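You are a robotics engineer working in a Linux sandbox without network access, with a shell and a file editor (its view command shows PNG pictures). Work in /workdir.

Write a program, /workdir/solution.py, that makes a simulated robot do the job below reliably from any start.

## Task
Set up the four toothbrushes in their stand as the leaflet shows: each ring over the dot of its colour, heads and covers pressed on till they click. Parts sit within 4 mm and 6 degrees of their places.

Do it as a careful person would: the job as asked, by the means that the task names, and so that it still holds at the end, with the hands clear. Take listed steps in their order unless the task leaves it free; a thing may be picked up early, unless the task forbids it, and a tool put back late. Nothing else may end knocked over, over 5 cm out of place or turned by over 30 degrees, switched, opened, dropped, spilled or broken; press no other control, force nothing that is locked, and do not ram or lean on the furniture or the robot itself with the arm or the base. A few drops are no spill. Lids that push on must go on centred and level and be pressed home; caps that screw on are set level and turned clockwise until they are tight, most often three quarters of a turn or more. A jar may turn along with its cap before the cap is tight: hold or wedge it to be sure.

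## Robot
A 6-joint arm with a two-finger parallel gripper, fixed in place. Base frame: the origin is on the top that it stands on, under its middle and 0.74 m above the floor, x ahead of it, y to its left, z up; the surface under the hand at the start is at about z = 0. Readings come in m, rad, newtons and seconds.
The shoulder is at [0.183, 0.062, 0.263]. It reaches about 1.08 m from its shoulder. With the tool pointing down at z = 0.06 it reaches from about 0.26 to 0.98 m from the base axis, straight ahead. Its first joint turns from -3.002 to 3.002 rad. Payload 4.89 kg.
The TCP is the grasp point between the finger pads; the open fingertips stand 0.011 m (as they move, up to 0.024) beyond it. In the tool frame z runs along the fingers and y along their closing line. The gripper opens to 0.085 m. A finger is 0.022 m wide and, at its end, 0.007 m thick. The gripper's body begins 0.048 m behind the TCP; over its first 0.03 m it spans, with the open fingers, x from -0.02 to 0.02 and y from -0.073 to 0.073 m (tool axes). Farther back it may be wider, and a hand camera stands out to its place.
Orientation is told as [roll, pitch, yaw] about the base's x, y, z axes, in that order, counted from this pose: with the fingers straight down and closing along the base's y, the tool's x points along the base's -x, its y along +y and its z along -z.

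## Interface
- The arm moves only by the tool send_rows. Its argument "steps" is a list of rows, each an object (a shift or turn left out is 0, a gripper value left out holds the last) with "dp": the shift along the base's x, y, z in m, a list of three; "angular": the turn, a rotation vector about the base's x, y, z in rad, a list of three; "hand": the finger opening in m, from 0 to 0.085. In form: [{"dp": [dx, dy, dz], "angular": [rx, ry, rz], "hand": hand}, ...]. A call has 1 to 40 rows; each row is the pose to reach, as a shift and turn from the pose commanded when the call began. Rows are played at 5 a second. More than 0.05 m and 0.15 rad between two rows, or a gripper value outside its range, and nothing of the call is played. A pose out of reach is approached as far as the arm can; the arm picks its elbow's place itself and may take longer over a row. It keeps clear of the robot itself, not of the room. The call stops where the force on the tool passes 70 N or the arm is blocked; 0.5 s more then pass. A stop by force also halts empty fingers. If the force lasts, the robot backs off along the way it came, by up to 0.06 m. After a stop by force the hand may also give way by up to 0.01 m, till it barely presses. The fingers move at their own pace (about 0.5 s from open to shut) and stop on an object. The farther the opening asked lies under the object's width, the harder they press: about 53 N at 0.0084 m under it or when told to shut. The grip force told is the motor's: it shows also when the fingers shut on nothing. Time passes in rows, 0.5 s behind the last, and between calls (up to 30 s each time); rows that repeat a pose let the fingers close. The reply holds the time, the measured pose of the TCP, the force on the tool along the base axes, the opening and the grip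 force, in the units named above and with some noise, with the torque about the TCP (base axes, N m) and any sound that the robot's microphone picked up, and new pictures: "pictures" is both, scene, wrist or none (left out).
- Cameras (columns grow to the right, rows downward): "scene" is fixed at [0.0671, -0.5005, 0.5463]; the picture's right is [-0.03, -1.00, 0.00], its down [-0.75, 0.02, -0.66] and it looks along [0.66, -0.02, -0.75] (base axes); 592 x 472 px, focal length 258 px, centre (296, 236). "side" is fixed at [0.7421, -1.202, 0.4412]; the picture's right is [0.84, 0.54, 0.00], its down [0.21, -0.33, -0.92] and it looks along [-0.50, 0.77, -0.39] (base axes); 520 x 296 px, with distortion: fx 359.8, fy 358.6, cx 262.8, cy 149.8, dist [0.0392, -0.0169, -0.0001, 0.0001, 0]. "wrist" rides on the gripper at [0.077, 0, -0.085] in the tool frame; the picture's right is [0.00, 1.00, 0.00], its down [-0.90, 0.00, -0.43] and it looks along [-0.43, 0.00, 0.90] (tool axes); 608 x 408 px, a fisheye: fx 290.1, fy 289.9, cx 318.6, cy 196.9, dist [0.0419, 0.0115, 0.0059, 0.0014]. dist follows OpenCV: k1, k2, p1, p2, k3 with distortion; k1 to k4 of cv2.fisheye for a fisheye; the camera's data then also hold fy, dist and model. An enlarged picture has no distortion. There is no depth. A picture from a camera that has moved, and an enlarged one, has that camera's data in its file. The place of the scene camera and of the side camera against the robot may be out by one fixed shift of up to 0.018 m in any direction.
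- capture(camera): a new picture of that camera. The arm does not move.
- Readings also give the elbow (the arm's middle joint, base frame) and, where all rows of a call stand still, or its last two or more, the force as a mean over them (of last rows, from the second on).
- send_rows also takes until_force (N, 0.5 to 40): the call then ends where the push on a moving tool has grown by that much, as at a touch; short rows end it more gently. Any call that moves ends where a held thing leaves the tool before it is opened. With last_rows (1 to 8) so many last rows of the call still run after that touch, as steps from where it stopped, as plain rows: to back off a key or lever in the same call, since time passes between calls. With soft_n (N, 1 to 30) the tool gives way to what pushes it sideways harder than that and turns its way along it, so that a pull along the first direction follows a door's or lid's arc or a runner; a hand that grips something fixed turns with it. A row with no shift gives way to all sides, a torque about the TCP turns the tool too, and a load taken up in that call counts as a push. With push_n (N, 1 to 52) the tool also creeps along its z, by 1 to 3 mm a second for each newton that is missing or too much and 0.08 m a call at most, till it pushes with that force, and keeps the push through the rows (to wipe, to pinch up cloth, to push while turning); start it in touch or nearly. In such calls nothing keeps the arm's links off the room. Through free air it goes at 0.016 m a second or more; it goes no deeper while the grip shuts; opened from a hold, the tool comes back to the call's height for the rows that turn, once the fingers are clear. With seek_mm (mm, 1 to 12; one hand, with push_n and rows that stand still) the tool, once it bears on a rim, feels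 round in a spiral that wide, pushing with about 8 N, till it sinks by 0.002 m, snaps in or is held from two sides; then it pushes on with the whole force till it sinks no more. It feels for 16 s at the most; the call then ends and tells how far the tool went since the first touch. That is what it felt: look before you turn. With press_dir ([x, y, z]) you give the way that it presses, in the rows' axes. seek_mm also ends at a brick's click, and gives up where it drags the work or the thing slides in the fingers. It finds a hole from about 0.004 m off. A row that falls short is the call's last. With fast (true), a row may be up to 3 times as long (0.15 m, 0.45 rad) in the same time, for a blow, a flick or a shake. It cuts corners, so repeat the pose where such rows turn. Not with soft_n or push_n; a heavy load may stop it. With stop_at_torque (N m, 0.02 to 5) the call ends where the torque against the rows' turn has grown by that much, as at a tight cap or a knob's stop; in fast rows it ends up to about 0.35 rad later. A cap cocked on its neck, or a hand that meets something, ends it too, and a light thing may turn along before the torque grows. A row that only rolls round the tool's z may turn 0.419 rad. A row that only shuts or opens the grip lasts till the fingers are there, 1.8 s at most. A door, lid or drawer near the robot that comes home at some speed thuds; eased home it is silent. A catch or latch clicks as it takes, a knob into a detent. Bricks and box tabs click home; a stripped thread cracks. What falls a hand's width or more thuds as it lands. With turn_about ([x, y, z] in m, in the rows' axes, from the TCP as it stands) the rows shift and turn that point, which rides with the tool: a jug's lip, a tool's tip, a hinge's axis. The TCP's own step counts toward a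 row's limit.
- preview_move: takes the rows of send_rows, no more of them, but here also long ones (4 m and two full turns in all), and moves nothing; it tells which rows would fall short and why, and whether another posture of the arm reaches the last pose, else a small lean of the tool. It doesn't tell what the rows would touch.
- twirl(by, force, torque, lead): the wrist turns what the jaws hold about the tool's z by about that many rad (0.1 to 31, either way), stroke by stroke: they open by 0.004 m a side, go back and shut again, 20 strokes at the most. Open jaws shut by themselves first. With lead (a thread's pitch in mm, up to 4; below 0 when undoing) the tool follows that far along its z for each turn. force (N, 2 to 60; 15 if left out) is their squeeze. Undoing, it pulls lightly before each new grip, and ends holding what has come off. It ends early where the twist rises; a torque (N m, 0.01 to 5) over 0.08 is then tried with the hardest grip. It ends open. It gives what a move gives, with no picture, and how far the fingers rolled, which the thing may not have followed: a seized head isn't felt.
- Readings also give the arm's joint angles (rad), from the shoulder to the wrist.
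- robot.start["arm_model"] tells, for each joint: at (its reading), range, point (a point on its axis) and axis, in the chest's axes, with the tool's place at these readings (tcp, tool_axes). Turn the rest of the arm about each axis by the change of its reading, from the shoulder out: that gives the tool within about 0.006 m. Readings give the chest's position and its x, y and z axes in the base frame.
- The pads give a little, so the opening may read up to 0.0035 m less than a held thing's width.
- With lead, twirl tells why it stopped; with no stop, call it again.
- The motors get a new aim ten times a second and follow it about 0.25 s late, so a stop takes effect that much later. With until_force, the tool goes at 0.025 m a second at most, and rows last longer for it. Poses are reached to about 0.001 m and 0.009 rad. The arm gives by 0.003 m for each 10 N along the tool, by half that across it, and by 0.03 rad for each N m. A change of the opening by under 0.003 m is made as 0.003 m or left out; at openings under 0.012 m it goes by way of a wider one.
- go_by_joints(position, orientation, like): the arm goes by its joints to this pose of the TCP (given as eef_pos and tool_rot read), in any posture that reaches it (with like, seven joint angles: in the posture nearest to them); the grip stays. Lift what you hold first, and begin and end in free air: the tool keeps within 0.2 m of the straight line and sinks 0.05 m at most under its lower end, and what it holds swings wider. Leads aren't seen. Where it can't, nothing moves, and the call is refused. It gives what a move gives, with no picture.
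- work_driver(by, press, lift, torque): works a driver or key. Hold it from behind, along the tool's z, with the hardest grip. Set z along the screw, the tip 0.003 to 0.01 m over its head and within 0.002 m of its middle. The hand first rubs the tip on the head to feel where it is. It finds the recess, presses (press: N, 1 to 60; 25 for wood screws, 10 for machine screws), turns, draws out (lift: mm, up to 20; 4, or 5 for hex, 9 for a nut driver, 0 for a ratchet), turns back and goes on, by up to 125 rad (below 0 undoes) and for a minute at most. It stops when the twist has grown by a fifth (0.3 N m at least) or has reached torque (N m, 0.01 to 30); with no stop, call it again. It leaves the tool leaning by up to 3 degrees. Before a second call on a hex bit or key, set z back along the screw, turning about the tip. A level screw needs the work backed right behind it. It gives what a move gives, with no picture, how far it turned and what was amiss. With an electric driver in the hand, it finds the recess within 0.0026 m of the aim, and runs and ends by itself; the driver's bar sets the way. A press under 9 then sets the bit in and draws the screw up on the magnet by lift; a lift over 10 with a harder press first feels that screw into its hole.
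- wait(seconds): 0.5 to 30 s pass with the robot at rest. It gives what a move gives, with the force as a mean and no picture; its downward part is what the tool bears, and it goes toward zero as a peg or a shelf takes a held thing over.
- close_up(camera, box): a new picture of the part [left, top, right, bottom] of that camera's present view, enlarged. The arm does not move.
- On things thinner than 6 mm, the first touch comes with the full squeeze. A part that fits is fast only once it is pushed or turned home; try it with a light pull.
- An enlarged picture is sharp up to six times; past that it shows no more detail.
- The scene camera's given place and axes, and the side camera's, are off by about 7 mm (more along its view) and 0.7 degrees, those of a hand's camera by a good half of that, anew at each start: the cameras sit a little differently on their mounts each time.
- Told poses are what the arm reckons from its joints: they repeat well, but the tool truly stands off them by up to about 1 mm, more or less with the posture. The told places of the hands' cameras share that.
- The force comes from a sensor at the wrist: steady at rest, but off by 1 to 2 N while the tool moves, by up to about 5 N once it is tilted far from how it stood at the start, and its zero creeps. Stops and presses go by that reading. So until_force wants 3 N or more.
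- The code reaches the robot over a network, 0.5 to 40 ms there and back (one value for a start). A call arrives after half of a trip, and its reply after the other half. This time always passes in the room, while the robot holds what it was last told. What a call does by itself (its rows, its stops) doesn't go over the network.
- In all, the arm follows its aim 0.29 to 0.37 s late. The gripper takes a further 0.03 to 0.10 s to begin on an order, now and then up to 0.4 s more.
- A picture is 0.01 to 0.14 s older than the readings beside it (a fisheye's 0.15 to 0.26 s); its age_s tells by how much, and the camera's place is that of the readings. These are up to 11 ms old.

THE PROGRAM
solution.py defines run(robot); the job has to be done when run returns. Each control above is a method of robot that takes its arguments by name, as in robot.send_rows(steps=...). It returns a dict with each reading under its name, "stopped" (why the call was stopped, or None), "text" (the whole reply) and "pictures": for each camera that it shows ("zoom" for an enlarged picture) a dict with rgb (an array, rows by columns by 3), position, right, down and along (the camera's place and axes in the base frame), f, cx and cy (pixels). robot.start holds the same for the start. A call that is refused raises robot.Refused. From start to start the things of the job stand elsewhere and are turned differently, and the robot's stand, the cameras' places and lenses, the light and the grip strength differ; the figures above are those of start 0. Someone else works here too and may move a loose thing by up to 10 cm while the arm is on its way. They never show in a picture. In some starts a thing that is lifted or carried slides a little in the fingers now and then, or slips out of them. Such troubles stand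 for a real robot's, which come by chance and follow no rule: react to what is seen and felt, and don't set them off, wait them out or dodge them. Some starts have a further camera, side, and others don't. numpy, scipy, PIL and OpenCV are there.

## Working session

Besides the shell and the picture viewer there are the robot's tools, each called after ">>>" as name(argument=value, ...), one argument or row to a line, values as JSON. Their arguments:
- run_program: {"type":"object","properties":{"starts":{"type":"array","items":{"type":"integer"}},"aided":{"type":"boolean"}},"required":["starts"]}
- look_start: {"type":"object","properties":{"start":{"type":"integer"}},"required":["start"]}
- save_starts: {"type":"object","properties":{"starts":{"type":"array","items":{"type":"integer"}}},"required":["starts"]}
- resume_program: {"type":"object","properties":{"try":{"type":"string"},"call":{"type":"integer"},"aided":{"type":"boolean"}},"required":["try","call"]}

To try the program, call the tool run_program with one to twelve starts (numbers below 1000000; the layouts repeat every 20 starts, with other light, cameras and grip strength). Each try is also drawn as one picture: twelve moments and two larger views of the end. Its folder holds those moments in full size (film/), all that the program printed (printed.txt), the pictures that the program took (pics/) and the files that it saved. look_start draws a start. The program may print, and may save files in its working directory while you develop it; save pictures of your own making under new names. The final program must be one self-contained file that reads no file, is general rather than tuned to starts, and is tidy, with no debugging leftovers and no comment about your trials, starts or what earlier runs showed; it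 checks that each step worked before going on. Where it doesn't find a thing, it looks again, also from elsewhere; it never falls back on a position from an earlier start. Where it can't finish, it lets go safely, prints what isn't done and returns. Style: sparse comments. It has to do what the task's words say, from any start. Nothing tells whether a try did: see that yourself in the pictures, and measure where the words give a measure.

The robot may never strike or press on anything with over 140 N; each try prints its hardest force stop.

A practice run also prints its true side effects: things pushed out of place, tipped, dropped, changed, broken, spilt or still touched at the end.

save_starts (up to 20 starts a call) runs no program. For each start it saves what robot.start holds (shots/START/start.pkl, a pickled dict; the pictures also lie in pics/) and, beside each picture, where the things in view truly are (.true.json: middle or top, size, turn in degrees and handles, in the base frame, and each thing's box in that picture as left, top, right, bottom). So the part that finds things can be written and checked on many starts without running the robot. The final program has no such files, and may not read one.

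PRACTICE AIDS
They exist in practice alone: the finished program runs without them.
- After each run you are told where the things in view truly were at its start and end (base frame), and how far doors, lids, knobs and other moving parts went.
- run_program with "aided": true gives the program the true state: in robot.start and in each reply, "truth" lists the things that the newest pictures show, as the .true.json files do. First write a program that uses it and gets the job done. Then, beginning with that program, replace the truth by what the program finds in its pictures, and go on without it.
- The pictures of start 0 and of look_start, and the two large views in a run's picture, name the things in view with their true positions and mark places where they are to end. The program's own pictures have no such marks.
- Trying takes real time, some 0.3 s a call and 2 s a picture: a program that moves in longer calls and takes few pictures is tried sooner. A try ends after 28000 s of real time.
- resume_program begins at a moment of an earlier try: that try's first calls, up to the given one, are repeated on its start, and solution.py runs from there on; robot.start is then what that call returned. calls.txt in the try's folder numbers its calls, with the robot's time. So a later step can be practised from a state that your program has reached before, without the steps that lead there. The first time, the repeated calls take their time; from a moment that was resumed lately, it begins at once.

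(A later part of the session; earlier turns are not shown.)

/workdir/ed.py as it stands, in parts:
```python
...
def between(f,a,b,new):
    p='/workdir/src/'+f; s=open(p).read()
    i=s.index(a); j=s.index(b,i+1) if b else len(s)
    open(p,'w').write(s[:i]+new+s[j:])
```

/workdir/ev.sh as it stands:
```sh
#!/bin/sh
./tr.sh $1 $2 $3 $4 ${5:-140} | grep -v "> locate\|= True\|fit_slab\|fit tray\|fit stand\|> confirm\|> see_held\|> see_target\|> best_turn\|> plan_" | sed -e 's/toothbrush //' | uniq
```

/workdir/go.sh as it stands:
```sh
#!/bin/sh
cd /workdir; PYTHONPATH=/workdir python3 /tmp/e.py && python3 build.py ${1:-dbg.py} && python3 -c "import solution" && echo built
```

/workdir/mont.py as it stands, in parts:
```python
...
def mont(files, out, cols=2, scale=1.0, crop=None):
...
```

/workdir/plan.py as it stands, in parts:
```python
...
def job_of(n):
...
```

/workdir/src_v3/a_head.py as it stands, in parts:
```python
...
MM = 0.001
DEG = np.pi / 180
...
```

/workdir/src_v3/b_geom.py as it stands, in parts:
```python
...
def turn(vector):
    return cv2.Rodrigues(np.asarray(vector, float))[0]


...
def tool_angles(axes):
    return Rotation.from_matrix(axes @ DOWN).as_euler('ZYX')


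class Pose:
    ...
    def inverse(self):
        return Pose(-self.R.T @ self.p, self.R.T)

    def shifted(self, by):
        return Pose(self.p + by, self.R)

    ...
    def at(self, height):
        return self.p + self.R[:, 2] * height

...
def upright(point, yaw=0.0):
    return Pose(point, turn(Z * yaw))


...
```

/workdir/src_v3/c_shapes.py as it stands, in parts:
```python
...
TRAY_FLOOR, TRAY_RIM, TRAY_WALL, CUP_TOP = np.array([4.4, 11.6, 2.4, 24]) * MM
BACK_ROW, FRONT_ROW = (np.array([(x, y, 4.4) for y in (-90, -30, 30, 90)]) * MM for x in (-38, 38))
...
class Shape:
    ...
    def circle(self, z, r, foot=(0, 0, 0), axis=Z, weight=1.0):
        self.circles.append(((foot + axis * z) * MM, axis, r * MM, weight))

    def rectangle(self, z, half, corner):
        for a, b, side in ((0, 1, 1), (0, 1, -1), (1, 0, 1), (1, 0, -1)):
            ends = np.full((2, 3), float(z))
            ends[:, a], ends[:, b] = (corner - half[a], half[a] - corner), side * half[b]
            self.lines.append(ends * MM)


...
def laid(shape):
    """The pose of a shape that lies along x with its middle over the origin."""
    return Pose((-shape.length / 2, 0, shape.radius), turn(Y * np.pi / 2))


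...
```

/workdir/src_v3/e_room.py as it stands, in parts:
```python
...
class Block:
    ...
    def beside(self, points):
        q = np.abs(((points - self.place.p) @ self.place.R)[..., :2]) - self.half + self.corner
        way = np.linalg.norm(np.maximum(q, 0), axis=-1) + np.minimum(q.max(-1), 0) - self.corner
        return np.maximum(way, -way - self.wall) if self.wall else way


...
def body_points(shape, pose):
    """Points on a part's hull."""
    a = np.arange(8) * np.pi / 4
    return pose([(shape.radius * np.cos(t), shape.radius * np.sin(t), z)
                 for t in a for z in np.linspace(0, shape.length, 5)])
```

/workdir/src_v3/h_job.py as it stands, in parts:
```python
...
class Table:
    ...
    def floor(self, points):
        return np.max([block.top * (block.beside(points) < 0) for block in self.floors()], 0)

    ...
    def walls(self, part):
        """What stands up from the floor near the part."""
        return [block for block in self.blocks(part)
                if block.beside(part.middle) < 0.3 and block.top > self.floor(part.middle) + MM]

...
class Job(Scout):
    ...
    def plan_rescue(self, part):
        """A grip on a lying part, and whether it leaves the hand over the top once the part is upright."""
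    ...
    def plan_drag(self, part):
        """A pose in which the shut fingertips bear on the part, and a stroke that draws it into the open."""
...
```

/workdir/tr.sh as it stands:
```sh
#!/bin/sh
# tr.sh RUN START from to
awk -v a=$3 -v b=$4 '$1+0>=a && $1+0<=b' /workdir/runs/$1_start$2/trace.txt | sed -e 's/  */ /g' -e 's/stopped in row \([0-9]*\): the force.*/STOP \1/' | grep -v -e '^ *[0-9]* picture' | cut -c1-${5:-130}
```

```bash
cd /workdir; ./ev.sh 029 11 62 110 | head -70; echo ......; ./ev.sh 029 4 66 110 | head -60
```

```text
 62 . 3 rows [ 252. -599.1 146.6] F [ 0.7 -0.1 1. ] w 26.3 
 62 > put handle 0
 63 . 7 rows [ 252.4 -599. 198.8] F [ 0.5 -0.2 -0.2] w 17.8 stopped in row 5: the held thing left the tool; the commanded pose is 
 63 ! Dropped('it slipped out of the fingers')
 63 > let_go it slipped out of the fingers
 64 . 3 rows [ 252.4 -599. 198.9] F [ 0.2 -0.2 -0.4] w 36.6 
 65 . 1 rows [ 252.4 -598.8 237.9] F [-0.3 0. -0.5] w 36.6 
 65 > review
 66 . 22 rows [ 331.3 -578.2 249. ] F [ 0.2 -0.1 -0.3] w 85.1 
 67 . 14 rows [ 370.4 -567.8 254.7] F [ 0.4 0.2 -0.8] w 85.1 
 68 = [ 328.6 -568.4 0.1] yaw -83.6 tilt 0.0
 69 . 9 rows [ 371.1 -785.9 229.8] F [ 1.5 0.7 -0.9] w 85.1 
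 70 = [ 330.2 -787. -0. ] yaw -7.7 tilt 0.0
 71 . 18 rows [ 377.7 -211.4 230.5] F [ 0.8 -0.2 -1. ] w 85.1 
 72 = [ 335. -210.7 -0. ] yaw -0.3 tilt 0.0
 72 > find_rings
 73 . 16 rows [ 430.5 -724. 218.6] F [ 0.7 0.9 -1.3] w 85.1 
 75 . 16 rows [ 409.7 -828.1 217.8] F [ 0. 0.2 -0.1] w 85.1 
 76 > candidates bluering ['', ''] [ 389.3 -793.9 -0. ]
 76 fit ring [ 393.4 -780.6 4.4] yaw -0.0 tilt 0.0 share 0.80 | err [ 0.4 -0.6 0.5] yaw 175.0 (tilt 0)
 76 = ['[ 393.4 -780.6 4.4] yaw -0.0 tilt 0.0', '[ 393.4 -780.6 4.4] yaw -0.0 tilt 0.0']
 76 > candidates pinkring ['', ''] [ 389.3 -793.9 -0. ]
 76 fit ring [ 355.8 -880.7 4.4] yaw 0.0 tilt 0.0 share 0.88 | err [-0.2 -0.7 0.6] yaw 7.0 (tilt 0)
 76 = ['[ 355.8 -880.7 4.4] yaw 0.0 tilt 0.0', '[ 355.8 -880.7 4.4] yaw 0.0 tilt 0.0']
 76 > candidates greenring ['', ''] [ 389.3 -793.9 -0. ]
 76 fit ring [ 380. -702.2 4.4] yaw 0.0 tilt 0.0 share 0.88 | err [ 0. -0.2 0.5] yaw 7.0 (tilt 0)
 76 = ['[ 380. -702.2 4.4] yaw 0.0 tilt 0.0', '[ 380. -702.2 4.4] yaw 0.0 tilt 0.0']
 76 > candidates orangering ['', ''] [ 389.3 -793.9 -0. ]
 76 fit ring [ 386.6 -818.2 4.4] yaw 0.0 tilt 0.0 share 0.84 | err [-0.4 -0.2 0.5] yaw 92.0 (tilt 0)
 76 fit ring [ 284.1 -994.6 -0. ] yaw 0.0 tilt 0.0 share 0.12 | err [ -71.9 -114.6 -3.9] yaw 7.0 (tilt 0)
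 76 fit ring [ 257.2 -991.1 -0. ] yaw -0.0 tilt 0.0 share 0.09 | err [ -98.8 -111.1 -3.9] yaw 7.0 (tilt 0)
 76 fit ring [ 262.1 -991.5 -0. ] yaw 0.0 tilt 0.0 share 0.06 | err [ -93.9 -111.5 -3.9] yaw 7.0 (tilt 0)
 76 = ['[ 386.6 -818.2 4.4] yaw 0.0 tilt 0.0', '[ 386.6 -818.2 4.4] yaw 0.0 tilt 0.0']
 76 > fit_on handle 0
 76 > search_for handle 0
 77 . 1 rows [ 409.8 -828.4 229.3] F [ 0.5 0. -0.5] w 85.1 
 77 > examine handle
 78 . 11 rows [ 248. -607.2 235.9] F [ 0.3 -0.7 0.7] w 85.1 
 79 fit handle [ 254.8 -597. 36. ] yaw -74.3 tilt 0.0 share 0.68 | err [-0.2 0. -0.5] yaw -2.3 (tilt 0)
 79 button -72.4 err -0.4
 80 . 20 rows [ 251.1 -588.1 235.9] F [-0.3 -0.7 0.7] w 85.1 
 81 fit handle [ 254.5 -597.5 36. ] yaw -72.3 tilt 0.1 share 0.66 | err [-0.6 -0.5 -0.5] yaw -0.3 (tilt 0)
 81 button None 
 81 > pick handle
 81 = grip [ 0. 0. 110.] [-165. 0. 0.]
 82 . 22 rows [ 254.2 -597.2 223.1] F [ 0.5 -0.5 0.3] w 37.7 
 83 . 5 rows [ 253.9 -598.6 220.5] F [-0.1 -0.2 0.4] w 37.7 
 84 fit handle [ 254.6 -597.1 36. ] yaw -72.4 tilt 0.0 share 0.69 | err [-0.5 -0. -0.5] yaw -0.4 (tilt 0)
 84 button -71.0 err 1.0
 84 > grasp handle
 85 . 1 rows [ 255. -596.3 221.6] F [0. 0.1 0.4] w 37.7 
 86 . 17 rows [ 254.7 -597.1 145.8] F [ 0.6 -0.1 0.6] w 37.7 
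 87 . 3 rows [ 254.7 -597. 146. ] F [ 0.1 -0.3 0.1] w 26.3 
 87 > put handle 0
 88 . 7 rows [ 254.4 -597.3 220.8] F [ 0.1 -0.2 -1.1] w 26.3 
 88 > carry handle 0
 88 = 0.0000
 89 . 5 rows [ 239.2 -578.2 174.3] F [ 0.3 0. -0.6] w 26.3 
 90 fit handle [ 239.1 -578.3 64.1] yaw -83.5 tilt 0.1 share 0.73 | err [ 0.2 -0.1 -0.4] yaw 0.5 (tilt 0)
 90 button -83.9 err 0.1
 90 = 0.0007
 90 = [ 0. -0.6 0. ]
 90 = [ 239.6 -578.6 8.1] yaw -83.6 tilt 0.0
 90 > enter handle
 91 . 3 rows [ 239.5 -578.7 148.2] F [-0.2 0. -0.4] w 26.3 
 92 . 2 rows [ 239.5 -578.8 141.9] F [ 0. -0.1 -0.4] w 26.3 
 93 . 11 rows [ 239.8 -579.5 118.1] F [ 0.3 -0.2 0.6] w 26.3 STOP 11
 93 > face handle
 94 fit handle [ 239.6 -579.4 8. ] yaw -83.9 tilt 0.1 share 0.68 | err [-0.4 -0.2 -0.5] yaw 0.1 (tilt 0)
 94 button -83.8 err 0.2
......
 66 . 3 rows [ 295.2 -867.8 114.3] F [0.7 0.2 0.3] w 26.8 
 66 > put handle 2
 67 . 7 rows [ 295.2 -868.2 169.8] F [ 0.5 -0.7 0.2] w 18.0 stopped in row 5: the held thing left the tool; the commanded pose is 
 67 ! Dropped('it slipped out of the fingers')
 67 > let_go it slipped out of the fingers
 68 . 3 rows [ 295.2 -868.2 169.7] F [ 0.7 -0.5 0.1] w 36.7 
 69 . 2 rows [ 295.1 -868. 238. ] F [0.4 0.2 0.1] w 36.7 
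 69 > review
 70 . 25 rows [ 398.1 -591.2 251.1] F [0.2 0.1 0.4] w 84.8 
 71 . 13 rows [ 437.6 -557.6 254.6] F [ 1.2 -0.3 -0.4] w 84.8 
 72 = [ 395.1 -557.2 -0.3] yaw 43.1 tilt 0.0
 73 . 12 rows [ 369.6 -819.9 229.4] F [ 0.6 0.7 -0.1] w 84.8 
 74 = [ 334.7 -840.6 -0. ] yaw -0.0 tilt 0.0
 75 . 17 rows [ 375.5 -260.9 230.5] F [0.9 0.1 0.1] w 84.8 
 76 = [ 334.1 -260.2 -0. ] yaw -0.1 tilt 0.0
 76 > find_rings
 77 . 16 rows [ 435.7 -770.9 218.6] F [ 0.2 1. -0.2] w 84.8 
 79 . 21 rows [ 393.9 -869.2 218.9] F [0.7 0.4 0.3] w 84.8 
 80 > candidates bluering ['', ''] [ 393.8 -840.9 -0. ]
 80 fit ring [ 386.6 -869.1 4.4] yaw 0.0 tilt 0.0 share 0.83 | err [-0.4 -0.1 0.5] yaw 27.0 (tilt 0)
 80 = ['[ 386.6 -869.1 4.4] yaw 0.0 tilt 0.0', '[ 386.6 -869.1 4.4] yaw 0.0 tilt 0.0']
 80 > candidates pinkring ['', ''] [ 393.8 -840.9 -0. ]
 80 fit ring [ 372.5 -930. 4.4] yaw 0.0 tilt 0.0 share 0.90 | err [-0.5 -0. 0.5] yaw 0.0 (tilt 0)
 80 = ['[ 372.5 -930. 4.4] yaw 0.0 tilt 0.0', '[ 372.5 -930. 4.4] yaw 0.0 tilt 0.0']
 80 > candidates greenring ['', ''] [ 393.8 -840.9 -0. ]
 80 fit ring [ 372.7 -750.3 4.4] yaw 0.0 tilt 0.0 share 0.87 | err [-0.3 -0.3 0.5] yaw 0.0 (tilt 0)
 80 = ['[ 372.7 -750.3 4.4] yaw 0.0 tilt 0.0', '[ 372.7 -750.3 4.4] yaw 0.0 tilt 0.0']
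 80 > candidates orangering ['', ''] [ 393.8 -840.9 -0. ]
 80 fit ring [ 431.4 -857. -0. ] yaw -0.0 tilt 0.0 share 0.82 | err [-0.6 0. 0.1] yaw 87.0 (tilt 0)
 80 = ['[ 431.4 -857. -0. ] yaw -0.0 tilt 0.0', '[ 431.4 -857. -0. ] yaw -0.0 tilt 0.0']
 80 > fit_on handle 2
 80 > search_for handle 2
 81 . 1 rows [ 393.7 -869. 228.3] F [ 0.5 -0.3 0.6] w 84.8 
 81 > examine handle
 82 . 25 rows [ 288.3 -870.4 204.3] F [0.5 0.1 0.1] w 84.8 
 83 fit handle [ 295.7 -870.8 4.4] yaw -0.8 tilt 0.0 share 0.67 | err [-0.3 0.2 -0.1] yaw -1.8 (tilt 0)
 83 button None 
 84 . 19 rows [ 292.3 -861.8 204.9] F [-0.2 -0.3 0.2] w 84.8 
 85 fit handle [ 296. -870.4 4.4] yaw -0.9 tilt 0.0 share 0.64 | err [-0.1 0.6 -0.1] yaw -1.9 (tilt 0)
 85 button None 
 85 > pick handle
 85 = grip [ -2.1 2.1 110. ] [135. 0. 0.]
 86 . 30 rows [ 294.4 -868.6 188.8] F [ 0.5 -0.1 -0.2] w 36.7 
 87 fit handle [ 296.4 -870.8 4.4] yaw -0.8 tilt 0.1 share 0.71 | err [ 0.5 0.3 -0.1] yaw -1.8 (tilt 0)
 87 button 0.5 err -0.5
 87 > grasp handle
 88 . 1 rows [ 294.2 -868.9 189.6] F [ 0.4 -0.2 0.6] w 36.7 
 89 . 17 rows [ 293.8 -868.3 114.7] F [ 0.2 -0.6 0.6] w 36.7 
 90 . 3 rows [ 293.7 -868.2 114.9] F [ 0.3 -0.7 1. ] w 26.8 
 90 > put handle 2
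 91 . 7 rows [ 294.2 -869. 189.5] F [-0.1 -0.6 -1. ] w 26.8 
 91 > carry handle 2
 91 = 0.0000
 92 . 13 rows [ 370.7 -534.3 174.7] F [ 1. -0.5 -1.1] w 26.8 
 93 fit handle [ 374. -534.8 63. ] yaw 42.8 tilt 0.2 share 0.73 | err [-0.2 0.3 -0.5] yaw -0.2 (tilt 0)
 93 button 43.3 err 0.3
 93 = 0.0014
 93 = [-0. -0.7 0. ]
 93 = [ 375.1 -535.7 7.7] yaw 43.1 tilt 0.0
 93 > enter handle
```

```bash
cd /workdir; cat src/c_shapes.py src/d_view.py src/g_find.py
```

```text
# ---------------------------------------------------------------- the parts (mm)

# The stand and the trays face along x, like the parts in them.
HOLES = np.array([(0, y, 8) for y in (-90, -30, 30, 90)]) * MM
DOTS = HOLES[:, None] + np.array([(31.5, 0, 28.2), (-31.5, 0, 28.2)]) * MM
SIDE_DOTS = HOLES[:, None] + np.array([(38, 0, 10), (-38, 0, 10)]) * MM
STAND_HALF, TRAY_HALF = np.array([38, 125]) * MM, np.array([75, 125]) * MM
TRAY_FLOOR, TRAY_RIM, TRAY_WALL, CUP_TOP = np.array([4.4, 11.6, 2.4, 24]) * MM
BACK_ROW, FRONT_ROW = (np.array([(x, y, 4.4) for y in (-90, -30, 30, 90)]) * MM for x in (-38, 38))
COLOURS = {'blue': (75, 135, 210), 'pink': (230, 135, 170), 'green': (90, 180, 95), 'orange': (240, 135, 45)}


class Shape:
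    """Round pieces (foot, axis, length, r0, r1, bore), circles and lines, in a thing's frame."""

    def __init__(self, length, radius, clear=False):
        self.length, self.radius, self.clear = length * MM, radius * MM, clear
        self.pieces, self.circles, self.lines = [], [], []

    def piece(self, z0, z1, r0, r1=None, bore=0.0, foot=(0, 0, 0), axis=Z):
        r1 = r0 if r1 is None else r1
        self.pieces.append(((foot + axis * z0) * MM, axis, (z1 - z0) * MM, r0 * MM, r1 * MM, bore * MM))

    def circle(self, z, r, foot=(0, 0, 0), axis=Z, weight=1.0):
        self.circles.append(((foot + axis * z) * MM, axis, r * MM, weight))

    def rectangle(self, z, half, corner):
        for a, b, side in ((0, 1, 1), (0, 1, -1), (1, 0, 1), (1, 0, -1)):
            ends = np.full((2, 3), float(z))
            ends[:, a], ends[:, b] = (corner - half[a], half[a] - corner), side * half[b]
            self.lines.append(ends * MM)


def make_stand():
    s = Shape(36, 0, clear=True)
    for dot in DOTS.reshape(-1, 3):
        s.circle(0, 4.6, dot / MM)
    return s


def make_tray():
    s = Shape(11.6, 0, clear=True)
    s.rectangle(11.6, TRAY_HALF / MM, 16)
    s.rectangle(11.6, (TRAY_HALF - TRAY_WALL) / MM, 16)
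    return s


def make_handle():
    s = Shape(147, 13.6)
    for piece in ((0, 83, 13.6), (83, 112, 13.6, 13), (112, 117, 10.2), (117, 118, 10.2, 9.2),
                  (118, 126, 5.5), (126, 127, 5.5, 4.5), (127, 146.2, 2), (146.2, 147, 2, 1.35)):
        s.piece(*piece)
    for z, r in ((112, 13), (117, 10.2), (118, 9.2), (126, 5.5), (127, 4.5)):
        s.circle(z, r)
    s.circle(146.2, 2, weight=3)
    s.circle(147, 1.35, weight=3)
    return s


def make_ring():
    s = Shape(8.3, 9.35)
    s.piece(0, 8.3, 9.35, bore=5.95)
    for z, r in itertools.product((0, 8.3), (5.95, 9.35)):
        s.circle(z, r)
    return s


def make_stem():
    """As much of a head as looks the same from all sides."""
    s = Shape(65.5, 6.6)
    for piece in ((0, 23, 6.6), (23, 30, 6.6, 5.35), (30, 37, 5.35, 4.3), (37, 43.5, 4.3, 3.4), (43.5, 54, 3.4)):
        s.piece(*piece)
    s.circle(0, 6.6, weight=3)
    return s


def make_head():
    s, disc = make_stem(), np.array([0, 0, 58.6])
    s.piece(-2.7, 1.95, 6.5, foot=disc, axis=X)
    s.circle(-2.7, 6.5, disc, X, weight=1.5)
    s.circle(1.95, 6.5, disc, X, weight=1.5)
    for count, r in ((11, 4.37), (5, 1.82)):
        for a in np.arange(count) * 2 * np.pi / count:
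            foot = disc + r * np.array([0, np.cos(a), np.sin(a)])
            s.piece(1.95, 7.9, 1.0, foot=foot, axis=X)
            s.circle(7.9, 1.0, foot, X, weight=0.5)
    return s


def make_cover():
    s = Shape(86, 13, clear=True)
    s.piece(0, 84.5, 12.95)
    s.piece(0, 82.4, 10.6)
    for z, r, weight in ((0, 12.95, 1), (0, 10.6, 1), (82.5, 10.55, 2), (84.6, 12.55, 1.5), (86.1, 10.2, 1)):
        s.circle(z, r, weight=weight)
    return s


STAND, TRAY, STEM = make_stand(), make_tray(), make_stem()
SHAPES = {'handle': make_handle(), 'ring': make_ring(), 'head': make_head(), 'cover': make_cover()}


def laid(shape):
    """The pose of a shape that lies along x with its middle over the origin."""
    return Pose((-shape.length / 2, 0, shape.radius), turn(Y * np.pi / 2))


def finger_tip(opening):
    """How far the fingertips stand beyond the TCP."""
    return np.sqrt((57.5 * MM) ** 2 - (opening / 2 - 5.5 * MM) ** 2) - 33 * MM


# ---------------------------------------------------------------- pictures

class View:
    """A picture with its camera; `mount` corrects the told place and axes of the camera."""

    def __init__(self, picture, mount=np.zeros(6), tool=None, opening=0.0):
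        self.rgb = np.ascontiguousarray(picture['rgb'])
        self.tool, self.opening = tool, opening
        u, _, vt = np.linalg.svd(np.array([picture[k] for k in ('right', 'down', 'along')], float))
        self.told = Pose(picture['position'], (u @ vt).T)
        self.focal = np.array([picture['f'], picture.get('fy', picture['f'])])
        self.centre = np.array([picture['cx'], picture['cy']]) - 0.5
        self.model, self.dist = picture.get('model'), picture.get('dist')
        self.size = np.array(self.rgb.shape[1::-1])
        self.tone = np.sqrt(self.rgb.astype(np.float32) + 6)
        self.heed, self.slopes = np.ones(self.rgb.shape[:2], np.float32), {}
        self.remount(mount)

    def remount(self, mount):
        self.pose = self.told @ Pose(mount[3:], turn(mount[:3]))
        return self

    def project(self, points):
        q = (np.asarray(points) - self.pose.p) @ self.pose.R
        r = np.maximum(np.hypot(q[..., 0], q[..., 1]), 1e-9)
        if self.model == 'fisheye':
            t = np.arctan2(r, q[..., 2])
            gain = t * np.polyval([*self.dist[3::-1], 1], t * t) / r
        else:
            gain = 1 / np.maximum(q[..., 2], 1e-6)
            if self.dist is not None:
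                gain = gain * np.polyval([self.dist[1], self.dist[0], 1], np.minimum(r * gain, 1.2) ** 2)
        return q[..., :2] * gain[..., None] * self.focal + self.centre

    def inside(self, pixels, border=2):
        return ((pixels >= border) & (pixels <= self.size - 1 - border)).all(-1)

    def scale(self, point):
        """Pixels for each metre at that point."""
        across = unit(np.cross(point - self.pose.p, self.pose.R[:, 1])) * MM
        return np.linalg.norm(self.project(point + across) - self.project(point)) / MM

    def overlook(self, points):
        """From now on, edges within the hull of these points do not count."""
        hull = cv2.convexHull(self.project(points).round().astype(np.int32))
        cv2.fillConvexPoly(self.heed, hull, 0)
        cv2.polylines(self.heed, [hull], True, 0, 4)
        self.slopes.clear()

    def colours(self, points):
        return sample(self.rgb, self.project(points)).astype(float)

    def behind_fingers(self, points):
        if self.tool is None:
            return np.zeros(points.shape[:-1], bool)
        w, tip = self.opening / 2, finger_tip(self.opening)
        eye = self.tool.inverse()(self.pose.p)
        ray = self.tool.inverse()(points) - eye
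        ray[np.abs(ray) < 1e-9] = 1e-9
        hidden = np.zeros(points.shape[:-1], bool)
        boxes = [((-0.012, w + 0.0002, tip - 0.039), (0.012, w + 0.012, tip + 0.001)),
                 ((-0.02, w + 0.002, -0.08), (0.02, w + 0.05, tip - 0.038)),
                 ((-0.01, w + 0.002, tip - 0.04), (0.01, w + 0.022, tip - 0.012)),
                 ((-0.03, 0, -0.1), (0.03, 0.07, -0.06))]
        for (low, high), side in itertools.product(boxes, (1, -1)):
            t = (np.array([low, high])[:, None] * (1, side, 1) - eye) / ray.reshape(-1, 3)
            enter, leave = t.min(0).max(-1), t.max(0).min(-1)
            hidden |= ((enter < leave) & (enter < 1) & (leave > 0)).reshape(hidden.shape)
        return hidden


def sample(image, pixels):
    flat = pixels.reshape(-1, 2).astype(np.float32)
    rows = np.resize(flat, (len(flat) // 1024 + 1, 1024, 2))
    out = cv2.remap(image, rows, None, cv2.INTER_LINEAR)
    return out.reshape(-1, *image.shape[2:])[:len(flat)].reshape(*pixels.shape[:-1], *image.shape[2:])


def hidden_by(shape, pose, points, eye):
    """Which of the points the shape hides from the eye."""
    if shape.clear:
        return np.zeros(len(points), bool)
    start = pose.inverse()(points)
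    ray = unit(pose.inverse()(eye) - start)
    foot, axis, length, r0, r1, bore = (np.array(column) for column in zip(*shape.pieces))
    offset = start[:, None] - foot
    s, ds = (offset * axis).sum(-1), ray @ axis.T + 1e-12
    offset, across = offset - s[..., None] * axis, ray[:, None] - ds[..., None] * axis
    a, b = (across ** 2).sum(-1) + 1e-12, (offset * across).sum(-1)

    def chord(radius):
        root = np.sqrt(np.maximum(b * b - a * ((offset ** 2).sum(-1) - radius ** 2), 0))
        return (-b - root) / a, (-b + root) / a

    ends = np.array([0.05 * MM - s, length - 0.05 * MM - s]) / ds
    enter, leave = chord(np.minimum(r0, r1) - 0.05 * MM)
    enter, leave = np.maximum(np.maximum(enter, ends.min(0)), 0), np.minimum(leave, ends.max(0))
    free = chord(bore + 0.05 * MM)
    through = (bore > 0) & (free[0] <= enter) & (leave <= free[1])
    return ((enter < leave) & ~through).any(-1)


def outline(shape, pose, view, others=()):
    """The edges that the view should show: points, their pixels, normals there and weights."""
    eye = pose.inverse()(view.pose.p)
    points, tangents, weights = [], [], []
    for centre, axis, r, weight in shape.circles:
        a = np.linspace(0, 2 * np.pi, int(np.clip(r * 5000, 8, 40)), endpoint=False)[:, None]
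        u = unit(np.cross(axis, eye - centre))
        v = np.cross(axis, u)
        points.append(centre + r * (np.cos(a) * u + np.sin(a) * v))
        tangents.append(np.cos(a) * v - np.sin(a) * u)
        weights.append(np.full(len(a), weight))
    for a, b in shape.lines:
        points.append(np.linspace(a, b, 30))
        tangents.append(np.tile(unit(b - a), (30, 1)))
        weights.append(np.ones(30))
    for foot, axis, length, r0, r1, _ in shape.pieces:
        along = (eye - foot) @ axis
        towards = eye - foot - along * axis
        cosine = (r0 + (r1 - r0) * along / length) / np.linalg.norm(towards)
        if abs(cosine) > 0.9 or length < 2 * MM:
            continue
        count = int(np.clip(length / (2 * MM), 3, 22))
        t = (np.arange(count)[:, None] + 0.5) / count
        for side in (1, -1):
            out = cosine * unit(towards) + side * np.sqrt(1 - cosine ** 2) * np.cross(axis, unit(towards))
            line = length * axis + (r1 - r0) * out
            points.append(foot + r0 * out + t * line)
            tangents.append(np.tile(unit(line), (count, 1)))
            weights.append(np.full(count, 1.5 if r0 > 1.5 * MM else 0.5))
    points, tangents, weights = pose(np.vstack(points)), np.vstack(tangents) @ pose.R.T, np.hstack(weights)
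    pixels = view.project(points)
    keep = view.inside(pixels, 6) & ~view.behind_fingers(points)
    for other, place in [(shape, pose), *others]:
        keep &= ~hidden_by(other, place, points, view.pose.p)
    along = unit(view.project(points[keep] + tangents[keep] * 0.1 * MM) - pixels[keep])
    return points[keep], pixels[keep], along[:, ::-1] * (1, -1), weights[keep]


def edge_strength(view, pixels, normals, blur):
    """0 to 1: how clear an edge with that normal lies at each pixel."""
    blur = round(blur, 1)
    if blur not in view.slopes:
        smooth = cv2.GaussianBlur(view.tone, (0, 0), blur)
        gx, gy = (cv2.Sobel(smooth, cv2.CV_32F, *d, scale=blur / 8) for d in ((1, 0), (0, 1)))
        tensor = np.dstack([(gx * gx).sum(2), (gx * gy).sum(2), (gy * gy).sum(2)])
        view.slopes[blur] = tensor * view.heed[..., None], max(6 * np.median(tensor[..., 0] + tensor[..., 2]), 0.003)
    tensor, floor = view.slopes[blur]
    xx, xy, yy = np.moveaxis(sample(tensor, pixels), -1, 0)
    nx, ny = normals[..., 0], normals[..., 1]
    energy = np.maximum(xx * nx * nx + 2 * xy * nx * ny + yy * ny * ny, 0)
    return energy / (xx + yy + floor) * energy / (xx + yy + 1e-9), energy


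def search(shape, poses, shifts, views, blur, others=()):
    """The pose and shift whose outline lies best on the pictures' edges, and its score."""
    best = (poses[0], 0.0)
    for pose in poses:
        scores = np.zeros(len(shifts))
        for view in views:
            points, _, normals, weights = outline(shape, pose, view, others)
            if len(points) >= 12:
                sigma = max(1.0, blur * view.scale(pose.at(shape.length / 2)))
                clarity, _ = edge_strength(view, view.project(points + shifts[:, None]), normals, sigma)
                scores += clarity @ weights / weights.sum() / len(views)
        if scores.max() > best[1]:
            best = (pose.shifted(shifts[scores.argmax()]), scores.max())
    return best


def nearest_edges(view, pixels, normals, reach):
    """For each pixel, the way along its normal to the likeliest edge, and that edge's clarity."""
    steps = np.linspace(-2, 2, 33) * reach
    clarity, energy = edge_strength(view, pixels[:, None] + steps[:, None] * normals[:, None],
                                    normals[:, None], float(np.clip(round(reach / 3), 1, 3)))
    left, mid, right = energy[:, :-2], energy[:, 1:-1], energy[:, 2:]
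    peaks = (mid > left) & (mid >= right)
    merit = peaks * clarity[:, 1:-1] * mid ** 0.25 * np.exp(-0.5 * (steps[1:-1] / reach) ** 2)
    i, k = np.arange(len(pixels)), merit.argmax(1)
    bend = np.minimum(left[i, k] - 2 * mid[i, k] + right[i, k], -1e-9)
    way = steps[k + 1] + np.clip(0.5 * (left[i, k] - right[i, k]) / bend, -1, 1) * (steps[1] - steps[0])
    return way, clarity[i, k + 1] * peaks[i, k]


def refine(shape, pose, views, spread, prior=None, frame=np.eye(3), others=()):
    """Fits the outline to the edges. `spread` is how far the pose may lie from the prior:
    three shifts and three turns along the frame's axes. Returns the pose and the share that fits."""
    prior, share = prior or pose, 0.0
    for reach in np.array([1.0, 0.7, 0.5, 0.35, 0.25, 0.2, 0.2]) * MM:
        rows, ways, trust, counts = [], [], [], []
        for view in views:
            points, pixels, normals, weights = outline(shape, pose, view, others)
            if len(points) < 12:
                continue
            scale = view.scale(pose.at(shape.length / 2))
            way, clarity = nearest_edges(view, pixels, normals, max(reach * scale, 1.0))
            slope = np.stack([((view.project(points + 0.1 * MM * e) - pixels) * normals).sum(1)
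                              for e in np.eye(3)], 1) / (0.1 * MM * scale)
            rows.append(np.hstack([slope @ frame, np.cross(points - pose.p, slope) @ frame]))
            ways.append(way / scale)
            trust.append(clarity * weights / weights.sum())
            counts.append(np.full(len(way), max(reach, 1.0 / scale)))
        if not rows:
            return pose, 0.0
        rows, ways, trust, width = np.vstack(rows), np.hstack(ways), np.hstack(trust), np.hstack(counts)
        off = np.r_[(pose.p - prior.p) @ frame, turn_of(pose.R @ prior.R.T) @ frame]
        pull, step = 1 / np.array(spread) ** 2, np.zeros(6)
        for _ in range(4):
            fitting = trust / (1 + (2 * (ways - rows @ step) / width) ** 2) ** 2
            w = fitting * 30 / (width / 2) ** 2
            step = np.linalg.solve(rows.T * w @ rows + np.diag(pull), rows.T @ (w * ways) - pull * off)
        pose = Pose(pose.p + frame @ step[:3], turn(frame @ step[3:]) @ pose.R)
        share = (trust * (np.abs(ways - rows @ step) < width)).sum() / len(views)
    return pose, share


# ---------------------------------------------------------------- finding things

def top_view(view, middle, reach, step):
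    """The picture laid onto the level plane through `middle`: places, colours and which are in sight."""
    ticks = np.arange(-reach, reach, step)
    places = middle + ticks[None, :, None] * X + ticks[:, None, None] * Y
    pixels = view.project(places)
    ahead = (places - view.pose.p) @ view.pose.R[:, 2] > 0
    return places, sample(view.rgb, pixels).astype(np.float32), view.inside(pixels) & ahead


def peaks_of(score, spacing, count):
    score, found = score.copy(), []
    for _ in range(count):
        at = np.unravel_index(score.argmax(), score.shape)
        found.append(at)
        cv2.circle(score, (int(at[1]), int(at[0])), int(spacing), -1e9, -1)
    return found


def find_slabs(view, shape, count):
    """Rough places of the dark stand or of the blue trays on the wooden top, with their merit."""
    step, along = 5 * MM, view.pose.R[:, 2]
    middle = (view.pose.p + unit(along * (1, 1, 0) + 1e-9) * 0.3) * (1, 1, 0) + Z * shape.length * 0.7
    places, rgb, seen = top_view(view, middle, 0.8, step)
    blueness = (rgb[..., 2] - rgb[..., 0]) / (rgb[..., 2] + rgb[..., 0] + 20)
    light = rgb.sum(-1) / 3
    wood = seen & (blueness < -0.12) & (light > 50)
    if wood.sum() < 500:
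        return []
    if shape is STAND:
        half, own = STAND_HALF, (light < 0.72 * np.median(light[wood])) & (np.abs(blueness) < 0.15) & (light > 12)
    else:
        half, own = TRAY_HALF, (blueness > 0.04) & (light > 0.4 * np.median(light[wood]))
    own, wood = (own & seen).astype(np.float32), wood.astype(np.float32)
    ticks = np.arange(-36, 37) * step
    patch = ticks[None, :, None] * X + ticks[:, None, None] * Y
    yaws, scores = np.arange(-90, 90, 4) * DEG, []
    for yaw in yaws:
        way = Block(upright((0, 0, 0), yaw), half, 14 * MM, 0).beside(patch)
        inner, rim = ((mask / mask.sum()).astype(np.float32) for mask in (way < 0, (way > 0) & (way < 0.03)))
        scores.append(cv2.filter2D(own, -1, inner) * cv2.filter2D(1 + wood - own, -1, rim) / 2)
    best, which = np.max(scores, 0), np.argmax(scores, 0)
    return [(best[at], upright(places[at] * (1, 1, 0), yaws[which[at]])) for at in peaks_of(best, 0.12 / step, count)]


def fit_level(shape, guess, view, reach, swing, others=(), step=2 * MM):
    """Fits the stand or a tray near the guess. Returns the pose and the share that fits."""
    poses = [guess.spun(a) for a in lattice(swing, step / 0.08, [(1,)])[:, 0]]
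    pose, _ = search(shape, poses, lattice(reach, step), [view], 0.6 * step, others)
    return refine(shape, pose, [view], (0.02, 0.02, 1e-4, 1e-4, 1e-4, 0.1), others=others)


def fit_dots(guess, view, reach, swing):
    """Fits the stand's dots freely, as a camera that sits wrongly would show them."""
    ray = unit(guess.p - view.pose.p)
    poses = [guess.spun(a).shifted(ray * depth) for a in lattice(swing, 1.5 * DEG, [(1,)])[:, 0]
             for depth in np.arange(-24, 25, 8) * MM]
    pose, _ = search(STAND, poses, lattice(reach, 2 * MM), [view], 1.2 * MM)
    return refine(STAND, pose, [view], (0.02, 0.02, 0.02, 0.05, 0.05, 0.1))


def best_spin(shape, pose, views, swing):
    """A head's pose, spun within the swing to where its bristles fit best."""
    if shape is not SHAPES['head']:
        return pose
    poses = [pose.spun(a) for a in lattice(swing, 4 * DEG, [(1,)])[:, 0]]
    return search(shape, poses, lattice(MM, 0.5 * MM, pose.R.T[:2]), views, 0.3 * MM)[0]


def fit_lying(shape, guess, views, others):
    """Fits a lying part to two views, either end first. Returns the pose and the share that fits."""
    rough, half, fits = STEM if shape is SHAPES['head'] else shape, shape.length / 2, []
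    for start in (guess, guess.swung(guess.at(half), Z * np.pi)):
        along = start.R[:, 2]
        shifts = combine(lattice(0.3 * shape.length + 0.004, 1.5 * MM, [along]), lattice(0.012, MM, [np.cross(Z, along)]))
        pose, _ = search(rough, [start.swung(start.at(half), Z * a) for a in np.arange(-10, 11, 1.25) * DEG],
                         shifts, views[:1], 0.7 * MM, others)
        ray = unit(views[0].pose.p - pose.at(half))
        pitch = unit(np.cross(ray, pose.R[:, 2]))
        shifts = combine(np.arange(-8, 30)[:, None] * MM * ray, lattice(6 * MM, MM, [pose.R[:, 2]]))
        pose, _ = search(rough, [pose.swung(pose.at(half), pitch * a) for a in np.arange(-30, 31, 1.5) * DEG],
                         shifts, views, 0.6 * MM, others)
        spread = (0.01, 0.01, 0.01, 0.1, 0.1, 1e-4)
        pose, _ = refine(rough, pose, views, spread, frame=pose.R, others=others)
        shifts = combine(lattice(1.2 * MM, 0.4 * MM, pose.R.T[:2]), lattice(4 * MM, 0.4 * MM, pose.R.T[2:]))
        fits.append(search(shape, [best_spin(shape, pose, views, np.pi)], shifts, views, 0.3 * MM, others))
    pose, _ = max(fits, key=lambda fit: fit[1])
    return refine(shape, pose, views, spread, frame=pose.R, others=others)


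def see_button(pose, view):
    """The handle's pose spun to where its dark button shows, or None.
    The button stands proud, so only its upper rim keeps its place in a view from above."""
    eye = pose.inverse()(view.pose.p)
    spins = np.arctan2(eye[1], eye[0]) + np.arange(-60, 61) * DEG
    spin, height, r, a = np.meshgrid(spins, np.arange(95.5, 100, 0.5), (3.5, 4, 5, 5.5),
                                     np.linspace(10, 170, 13) * DEG, indexing='ij')
    bearing = spin + r * np.cos(a) / 13.3
    points = pose(np.stack([13.3 * np.cos(bearing), 13.3 * np.sin(bearing), height + r * np.sin(a)], -1) * MM)
    light = view.colours(points).sum(-1) + 10
    inner, outer = light[:, :, :2].sum(2), light[:, :, 2:].sum(2)
    contrast = (outer - inner) / (outer + inner) * view.inside(view.project(points)).all(2)
    best = np.unravel_index(contrast.mean(-1).argmax(), contrast.shape[:2])
    return pose.spun(spins[best[0]]) if np.quantile(contrast[best], 0.25) > 0.14 else None


def tint(rgb):
    rgb = np.log(np.asarray(rgb, float) + 8)
    return rgb[..., ::2] - rgb[..., 1:2]


def read_dots(stand, view):
    """The stand's pose, facing the side that has blue on the left, and each hole's colour with its tint."""
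    patch = lattice(2 * MM, MM)
    tints = tint(np.median(view.colours(stand(DOTS)[:, :, None] + patch).reshape(4, -1, 3), axis=1))
    grey = tint(np.median(view.colours(stand(DOTS * (0.7, 0.65, 1)).reshape(-1, 1, 3) + patch), axis=(0, 1)))
    likeness = {name: unit(tints - grey) @ unit(tint(rgb)) for name, rgb in COLOURS.items()}
    order = max(itertools.permutations(COLOURS), key=lambda names: sum(likeness[n][i] for i, n in enumerate(names)))
    if min(likeness[n][i] for i, n in enumerate(order)) < 0.7:
        return stand, None
    dots = list(zip(order, tints))
    return (stand, dict(dots)) if order.index('blue') < 2 else (stand.spun(np.pi), dict(dots[::-1]))


def calibrate(sightings, stand):
    """The wrist camera's mount and the stand's pose from (view, pixels of the dots) seen from all round."""
    def placed(x):
        return stand.shifted(x[6:9]).spun(x[9])

    def misses(x):
        dots = placed(x)(DOTS.reshape(-1, 3))
        return np.hstack([(view.remount(x[:6]).project(dots) - pixels).ravel() / view.scale(stand.p) / MM
                          for view, pixels in sightings] + [x[:3] / 0.03, x[3:6] / 0.03])

    fit = least_squares(misses, np.zeros(10), loss='soft_l1', f_scale=0.3, x_scale=MM)
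    return fit.x[:6], placed(fit.x)


def ring_colour(pose, view, dots):
    points = outline(SHAPES['ring'], pose, view)[0]
    middle = pose.at(SHAPES['ring'].length / 2)
    radial = points - middle - ((points - middle) @ pose.R[:, 2:]) * pose.R[:, 2]
    seen = unit(np.median(tint(view.colours(points - radial + unit(radial) * 7.6 * MM)), axis=0))
    return max(dots, key=lambda name: seen @ unit(dots[name]))


def ring_blobs(view, middle, reach, colour):
    """Places that show a ring of that tint, the likeliest first."""
    places, rgb, seen = top_view(view, middle * (1, 1, 0) + Z * 0.01, reach, MM)
    along, across = np.moveaxis(tint(rgb) @ np.array([unit(colour), unit(colour)[::-1] * (1, -1)]).T, -1, 0)
    alike = np.clip(along / np.linalg.norm(colour), 0, 1.1) ** 2 * np.exp(-(across / 0.25) ** 2) * seen
    alike *= sample(view.heed, view.project(places))
    r = np.hypot(*np.mgrid[-20:21, -20:21])
    inner, outer = ((mask / mask.sum()).astype(np.float32) for mask in ((r > 4) & (r < 9), (r > 13) & (r < 20)))
    score = cv2.filter2D(alike.astype(np.float32), -1, inner - 1.2 * outer)
    return [places[at] for at in peaks_of(score, 15, 4) if score[at] > 0.15]
```

```bash
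cd /workdir; cat ed.py; cat > /tmp/e.py <<'EOF'
from ed import *
between('h_job.py','''        hull, walls = body_points(part.shape, part.pose), self.walls(part)''','''        crests = [part.pose.at(part.shape.length)]''','''        axis, walls = np.linspace(part.pose.p, part.pose.at(part.shape.length), 24), self.walls(part)

        def crowding(bearing):
            path = axis + np.linspace(0, 0.02, 8)[:, None, None] * turn(Z * bearing)[:, 0]
            gaps = np.min([wall.beside(path) - part.shape.radius for wall in walls], 0, initial=0.015)
            least = gaps.min(1)
            return -(gaps[-1].mean() + least[-1] + 4 * min(0.0, least.min() - least[0])) / MM

        crowdings = {bearing: crowding(bearing) for bearing in np.arange(16) * np.pi / 8}
''')
EOF
./go.sh; sed -n '/def plan_drag/,/def drag/p' src/h_job.py | head -20
cat > dt.py <<'EOF'
from plan import *
import time
j=job_of(4); tray=j.trays[1]
heads=[p for p in j.parts if p.name=='head']; part=heads[0]
print('pegs',tray(FRONT_ROW)*1000,'covers',tray(BACK_ROW)*1000)
rng=np.random.default_rng(int(sys.argv[1])); n=0; hem=0
while n<14:
    mid=tray(FRONT_ROW[0]*(1,1,0)+np.r_[rng.uniform(-.04,.04,2),0]); yaw=rng.uniform(0,2*np.pi)
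    pose=upright(mid*(1,1,0)+Z*TRAY_FLOOR,yaw)@laid(part.shape); part.pose=pose
    axis=np.linspace(pose.p,pose.at(part.shape.length),24)
    gap=min(w.beside(axis).min() for w in j.walls(part))-part.shape.radius
    if gap<0 or j.floor(mid)==0: continue
    n+=1; t=time.time()
    try:
        tool,stands=j.plan_rescue(part); print('mid',mid[:2]*1000,'yaw %.0f gap %.0f'%(yaw/DEG,gap*1000),'rescue',stands,'%.1fs'%(time.time()-t))
    except HemmedIn:
        try:
            tool,stroke=j.plan_drag(part); print('mid',mid[:2]*1000,'yaw %.0f gap %.0f'%(yaw/DEG,gap*1000),'DRAG',stroke*1000,tool_angles(tool.R)/DEG,'%.1fs'%(time.time()-t))
        except Trouble as e: print('mid',mid[:2]*1000,'yaw %.0f'%(yaw/DEG),e)
EOF
python3 dt.py 1
```

```text
def sub(f,a,b,count=1):
    p='/workdir/src/'+f; s=open(p).read()
    assert s.count(a)>=1,(f,a)
    assert count!=1 or s.count(a)==1,(f,a,s.count(a))
    open(p,'w').write(s.replace(a,b))
def between(f,a,b,new):
    p='/workdir/src/'+f; s=open(p).read()
    i=s.index(a); j=s.index(b,i+1) if b else len(s)
    open(p,'w').write(s[:i]+new+s[j:])
built
    def plan_drag(self, part):
        """A pose in which the shut fingertips bear on the part, and a stroke that draws it into the open."""
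        axis, walls = np.linspace(part.pose.p, part.pose.at(part.shape.length), 24), self.walls(part)

        def crowding(bearing):
            path = axis + np.linspace(0, 0.02, 8)[:, None, None] * turn(Z * bearing)[:, 0]
            gaps = np.min([wall.beside(path) - part.shape.radius for wall in walls], 0, initial=0.015)
            least = gaps.min(1)
            return -(gaps[-1].mean() + least[-1] + 4 * min(0.0, least.min() - least[0])) / MM

        crowdings = {bearing: crowding(bearing) for bearing in np.arange(16) * np.pi / 8}
        crests = [part.pose.at(part.shape.length)]
        if part.lying:
            crests = [part.pose.at(part.kind.high * t) + Z * part.shape.radius for t in (0.2, 0.55, 0.9)]
        tilts, tools, strokes, costs = np.radians([0, 14, -14, 28, -28]), [], [], []
        for bearing, quarter, lean, roll, crest, lead in itertools.product(
                sorted(crowdings, key=crowdings.get)[:5], range(4), tilts, tilts, crests, (0.6, 0, -0.6)):
            way, axes = turn(Z * bearing)[:, 0], tool_axes(bearing + quarter * np.pi / 2, lean, roll)
            half = 0.007 if quarter % 2 else 0.011
            tools.append(Pose(crest - lead * half * way - finger_tip(0) * axes[:, 2], axes))
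pegs [[ 374.  -350.     4.4]
 [ 374.  -290.     4.4]
 [ 374.  -230.     4.4]
 [ 374.  -170.     4.4]] covers [[ 298.  -350.     4.4]
 [ 298.  -290.     4.4]
 [ 298.  -230.     4.4]
 [ 298.  -170.     4.4]]
mid [ 338.99 -338.69] yaw 307 gap 11 rescue True 1.4s
mid [ 351.22 -338.85] yaw 290 gap 6 rescue True 1.3s
mid [ 335.96 -336.12] yaw 331 gap 0 DRAG [  8.57 -20.69   0.  ] [-157.5  -14.   -28. ] 7.0s
mid [ 342.47 -339.35] yaw 137 gap 4 rescue False 1.3s
mid [ 367.67 -336.8 ] yaw 164 gap 1 DRAG [-13.47  32.52   0.  ] [-67.5   0.    0. ] 7.5s
mid [ 358.72 -358.36] yaw 339 gap 4 rescue True 1.3s
mid [ 350.1  -310.94] yaw 273 gap 9 DRAG [-6.22 -6.22  0.  ] [-135.    0.  -28.] 6.8s
mid [ 363.02 -329.14] yaw 10 gap 7 DRAG [-20.69   8.57   0.  ] [67.5  0.  28. ] 7.2s
mid [ 365.02 -326.67] yaw 218 gap 8 DRAG [-24.89 -24.89   0.  ] [-135.    0.  -28.] 6.7s
mid [ 357.01 -327.38] yaw 90 gap 2 DRAG [-24.89  24.89   0.  ] [-45.  28.   0.] 6.8s
mid [ 346.35 -349.18] yaw 52 gap 1 DRAG [24.89 24.89  0.  ] [45.  0. 28.] 6.8s
mid [ 368.36 -335.18] yaw 56 gap 3 DRAG [-20.69  -8.57   0.  ] [-67.5  14.   -0. ] 6.9s
mid [ 351.32 -356.83] yaw 167 gap 2 rescue False 1.3s
mid [ 343.05 -352.73] yaw 33 gap 5 DRAG [24.89 24.89  0.  ] [45.  0. 28.] 7.2s
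```

```bash
cd /workdir; cat > dt2.py <<'EOF'
from plan import *
import time,collections
from multiprocessing import Pool
def trial(a):
    lay,seed=a
    j=job_of(lay); tray=j.trays[1]; rng=np.random.default_rng(seed)
    heads=[p for p in j.parts if p.name=='head']; k=rng.integers(4); part=heads[k]
    for h in heads[:k]: j.parts.remove(h)
    def gap(pose):
        axis=np.linspace(pose.p,pose.at(part.shape.length),24)
        return min(w.beside(axis).min() for w in j.walls(part))-part.shape.radius
    while 1:
        yaw=rng.uniform(0,2*np.pi); foot=tray(FRONT_ROW[k]*(1,1,0)+np.r_[rng.uniform(-.02,.02,2),0])
        mid=foot+turn(Z*yaw)[:,0]*0.033
        part.pose=upright(mid*(1,1,0)+Z*TRAY_FLOOR,yaw)@laid(part.shape)
        if gap(part.pose)>0 and j.floor(mid)>0: break
    for it in range(6):
        try:
            tool,stands=j.plan_rescue(part); return it
        except HemmedIn:
            try: tool,stroke=j.plan_drag(part)
            except Trouble: return 'noway%d'%it
            part.bumps.append(tool)
            ax=part.pose.R[:,2]; move=(stroke@ax*ax+stroke)/2
            for s in range(10):
                new=part.pose.shifted(move/10)
                if gap(new)<-0.0005: break
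                part.pose=new
    return 'stuck'
if __name__=='__main__':
    with Pool(2) as p: r=p.map(trial,[(4+i%3*6,i) for i in range(int(sys.argv[1]))],1)
    print(r, collections.Counter(r))
EOF
export OMP_NUM_THREADS=1 OPENBLAS_NUM_THREADS=1; time python3 dt2.py 40
```

```text
['stuck', 0, 0, 1, 1, 1, 0, 0, 0, 'stuck', 'stuck', 'stuck', 0, 0, 0, 0, 0, 0, 2, 0, 0, 0, 1, 0, 1, 2, 0, 0, 3, 0, 0, 2, 1, 0, 2, 'stuck', 'stuck', 0, 'stuck', 0] Counter({0: 22, 'stuck': 7, 1: 6, 2: 4, 3: 1})
real	4m6.452s
user	7m20.188s
sys	0m16.969s
```

```bash
cd /workdir; cat > /tmp/e.py <<'EOF'
from ed import *
between('h_job.py','''        def crowding(bearing):''','''        crowdings = {''','''        def crowding(bearing):
            path = axis + np.linspace(0, 0.025, 11)[:, None, None] * turn(Z * bearing)[:, 0]
            gaps = np.array([wall.beside(path) - part.shape.radius for wall in walls])
            blocked = gaps.min((0, 2)) < min(0, gaps[:, 0].min()) - MM
            end = gaps[:, list(blocked).index(True) - 1 if blocked.any() else -1]
            return 40 * sum(np.exp(-np.maximum(gap, 0) / min(wall.top / 2, 0.04)).mean() for gap, wall in zip(end, walls))

''')
EOF
./go.sh; export OMP_NUM_THREADS=1 OPENBLAS_NUM_THREADS=1; time python3 dt2.py 40
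```

```text
built
['stuck', 0, 0, 'stuck', 1, 1, 0, 0, 0, 'stuck', 1, 'stuck', 0, 0, 0, 0, 0, 0, 1, 0, 0, 0, 1, 0, 1, 'stuck', 0, 0, 1, 0, 0, 1, 'stuck', 0, 3, 'stuck', 'stuck', 0, 'stuck', 0] Counter({0: 22, 'stuck': 9, 1: 8, 3: 1})
real	4m17.162s
user	7m32.312s
sys	0m15.012s
```

```bash
cd /workdir; cat > dt3.py <<'EOF'
from plan import *
from multiprocessing import Pool
def trial(a):
    lay,seed=a
    j=job_of(lay); tray=j.trays[1]; rng=np.random.default_rng(seed)
    heads=[p for p in j.parts if p.name=='head']; k=rng.integers(4); part=heads[k]
    for h in heads[:k]: j.parts.remove(h)
    def gap(pose):
        axis=np.linspace(pose.p,pose.at(part.shape.length),24)
        return min(w.beside(axis).min() for w in j.walls(part))-part.shape.radius
    while 1:
        yaw=rng.uniform(0,2*np.pi); foot=tray(FRONT_ROW[k]*(1,1,0)+np.r_[rng.uniform(-.02,.02,2),0])
        mid=foot+turn(Z*yaw)[:,0]*0.033
        part.pose=upright(mid*(1,1,0)+Z*TRAY_FLOOR,yaw)@laid(part.shape)
        if gap(part.pose)>0 and j.floor(mid)>0: break
    im=np.full((420,300,3),255,np.uint8); px=lambda p:tuple(int(v) for v in tray.inverse()(p)[:2]*(1500,-1500)+(150,210))
    cv2.rectangle(im,px(tray((-.075,-.125,0))),px(tray((.075,.125,0))),(0,0,0))
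    for w in j.walls(part):
        if w.half[0]<0.03: cv2.circle(im,px(w.place.p),int(w.half[0]*1500),(0,0,0),-1 if w.top>0.05 else 1)
    res='stuck'
    for it in range(6):
        c=(0,40*it,255-40*it); cv2.line(im,px(part.pose.p),px(part.pose.at(.0655)),c,2); cv2.circle(im,px(part.pose.p),9,c,1)
        try: tool,stands=j.plan_rescue(part); res=it; break
        except HemmedIn:
            try: tool,stroke=j.plan_drag(part)
            except Trouble: res='noway';break
            part.bumps.append(tool)
            ax=part.pose.R[:,2]; move=(stroke@ax*ax+stroke)/2
            for s in range(10):
                new=part.pose.shifted(move/10)
                if gap(new)<-0.0005: break
                part.pose=new
    cv2.putText(im,'%d %s'%(seed,res),(3,15),0,0.5,(0,0,0)); return im
if __name__=='__main__':
    with Pool(2) as p: r=p.map(trial,[(4+i%3*6,i) for i in map(int,sys.argv[1:])],1)
    mont(r,'v/a.png',4)
EOF
export OMP_NUM_THREADS=1 OPENBLAS_NUM_THREADS=1; time python3 dt3.py 0 3 9 11 25 32 35 36
```

```text
real	2m45.623s
user	5m13.198s
sys	0m13.277s
```

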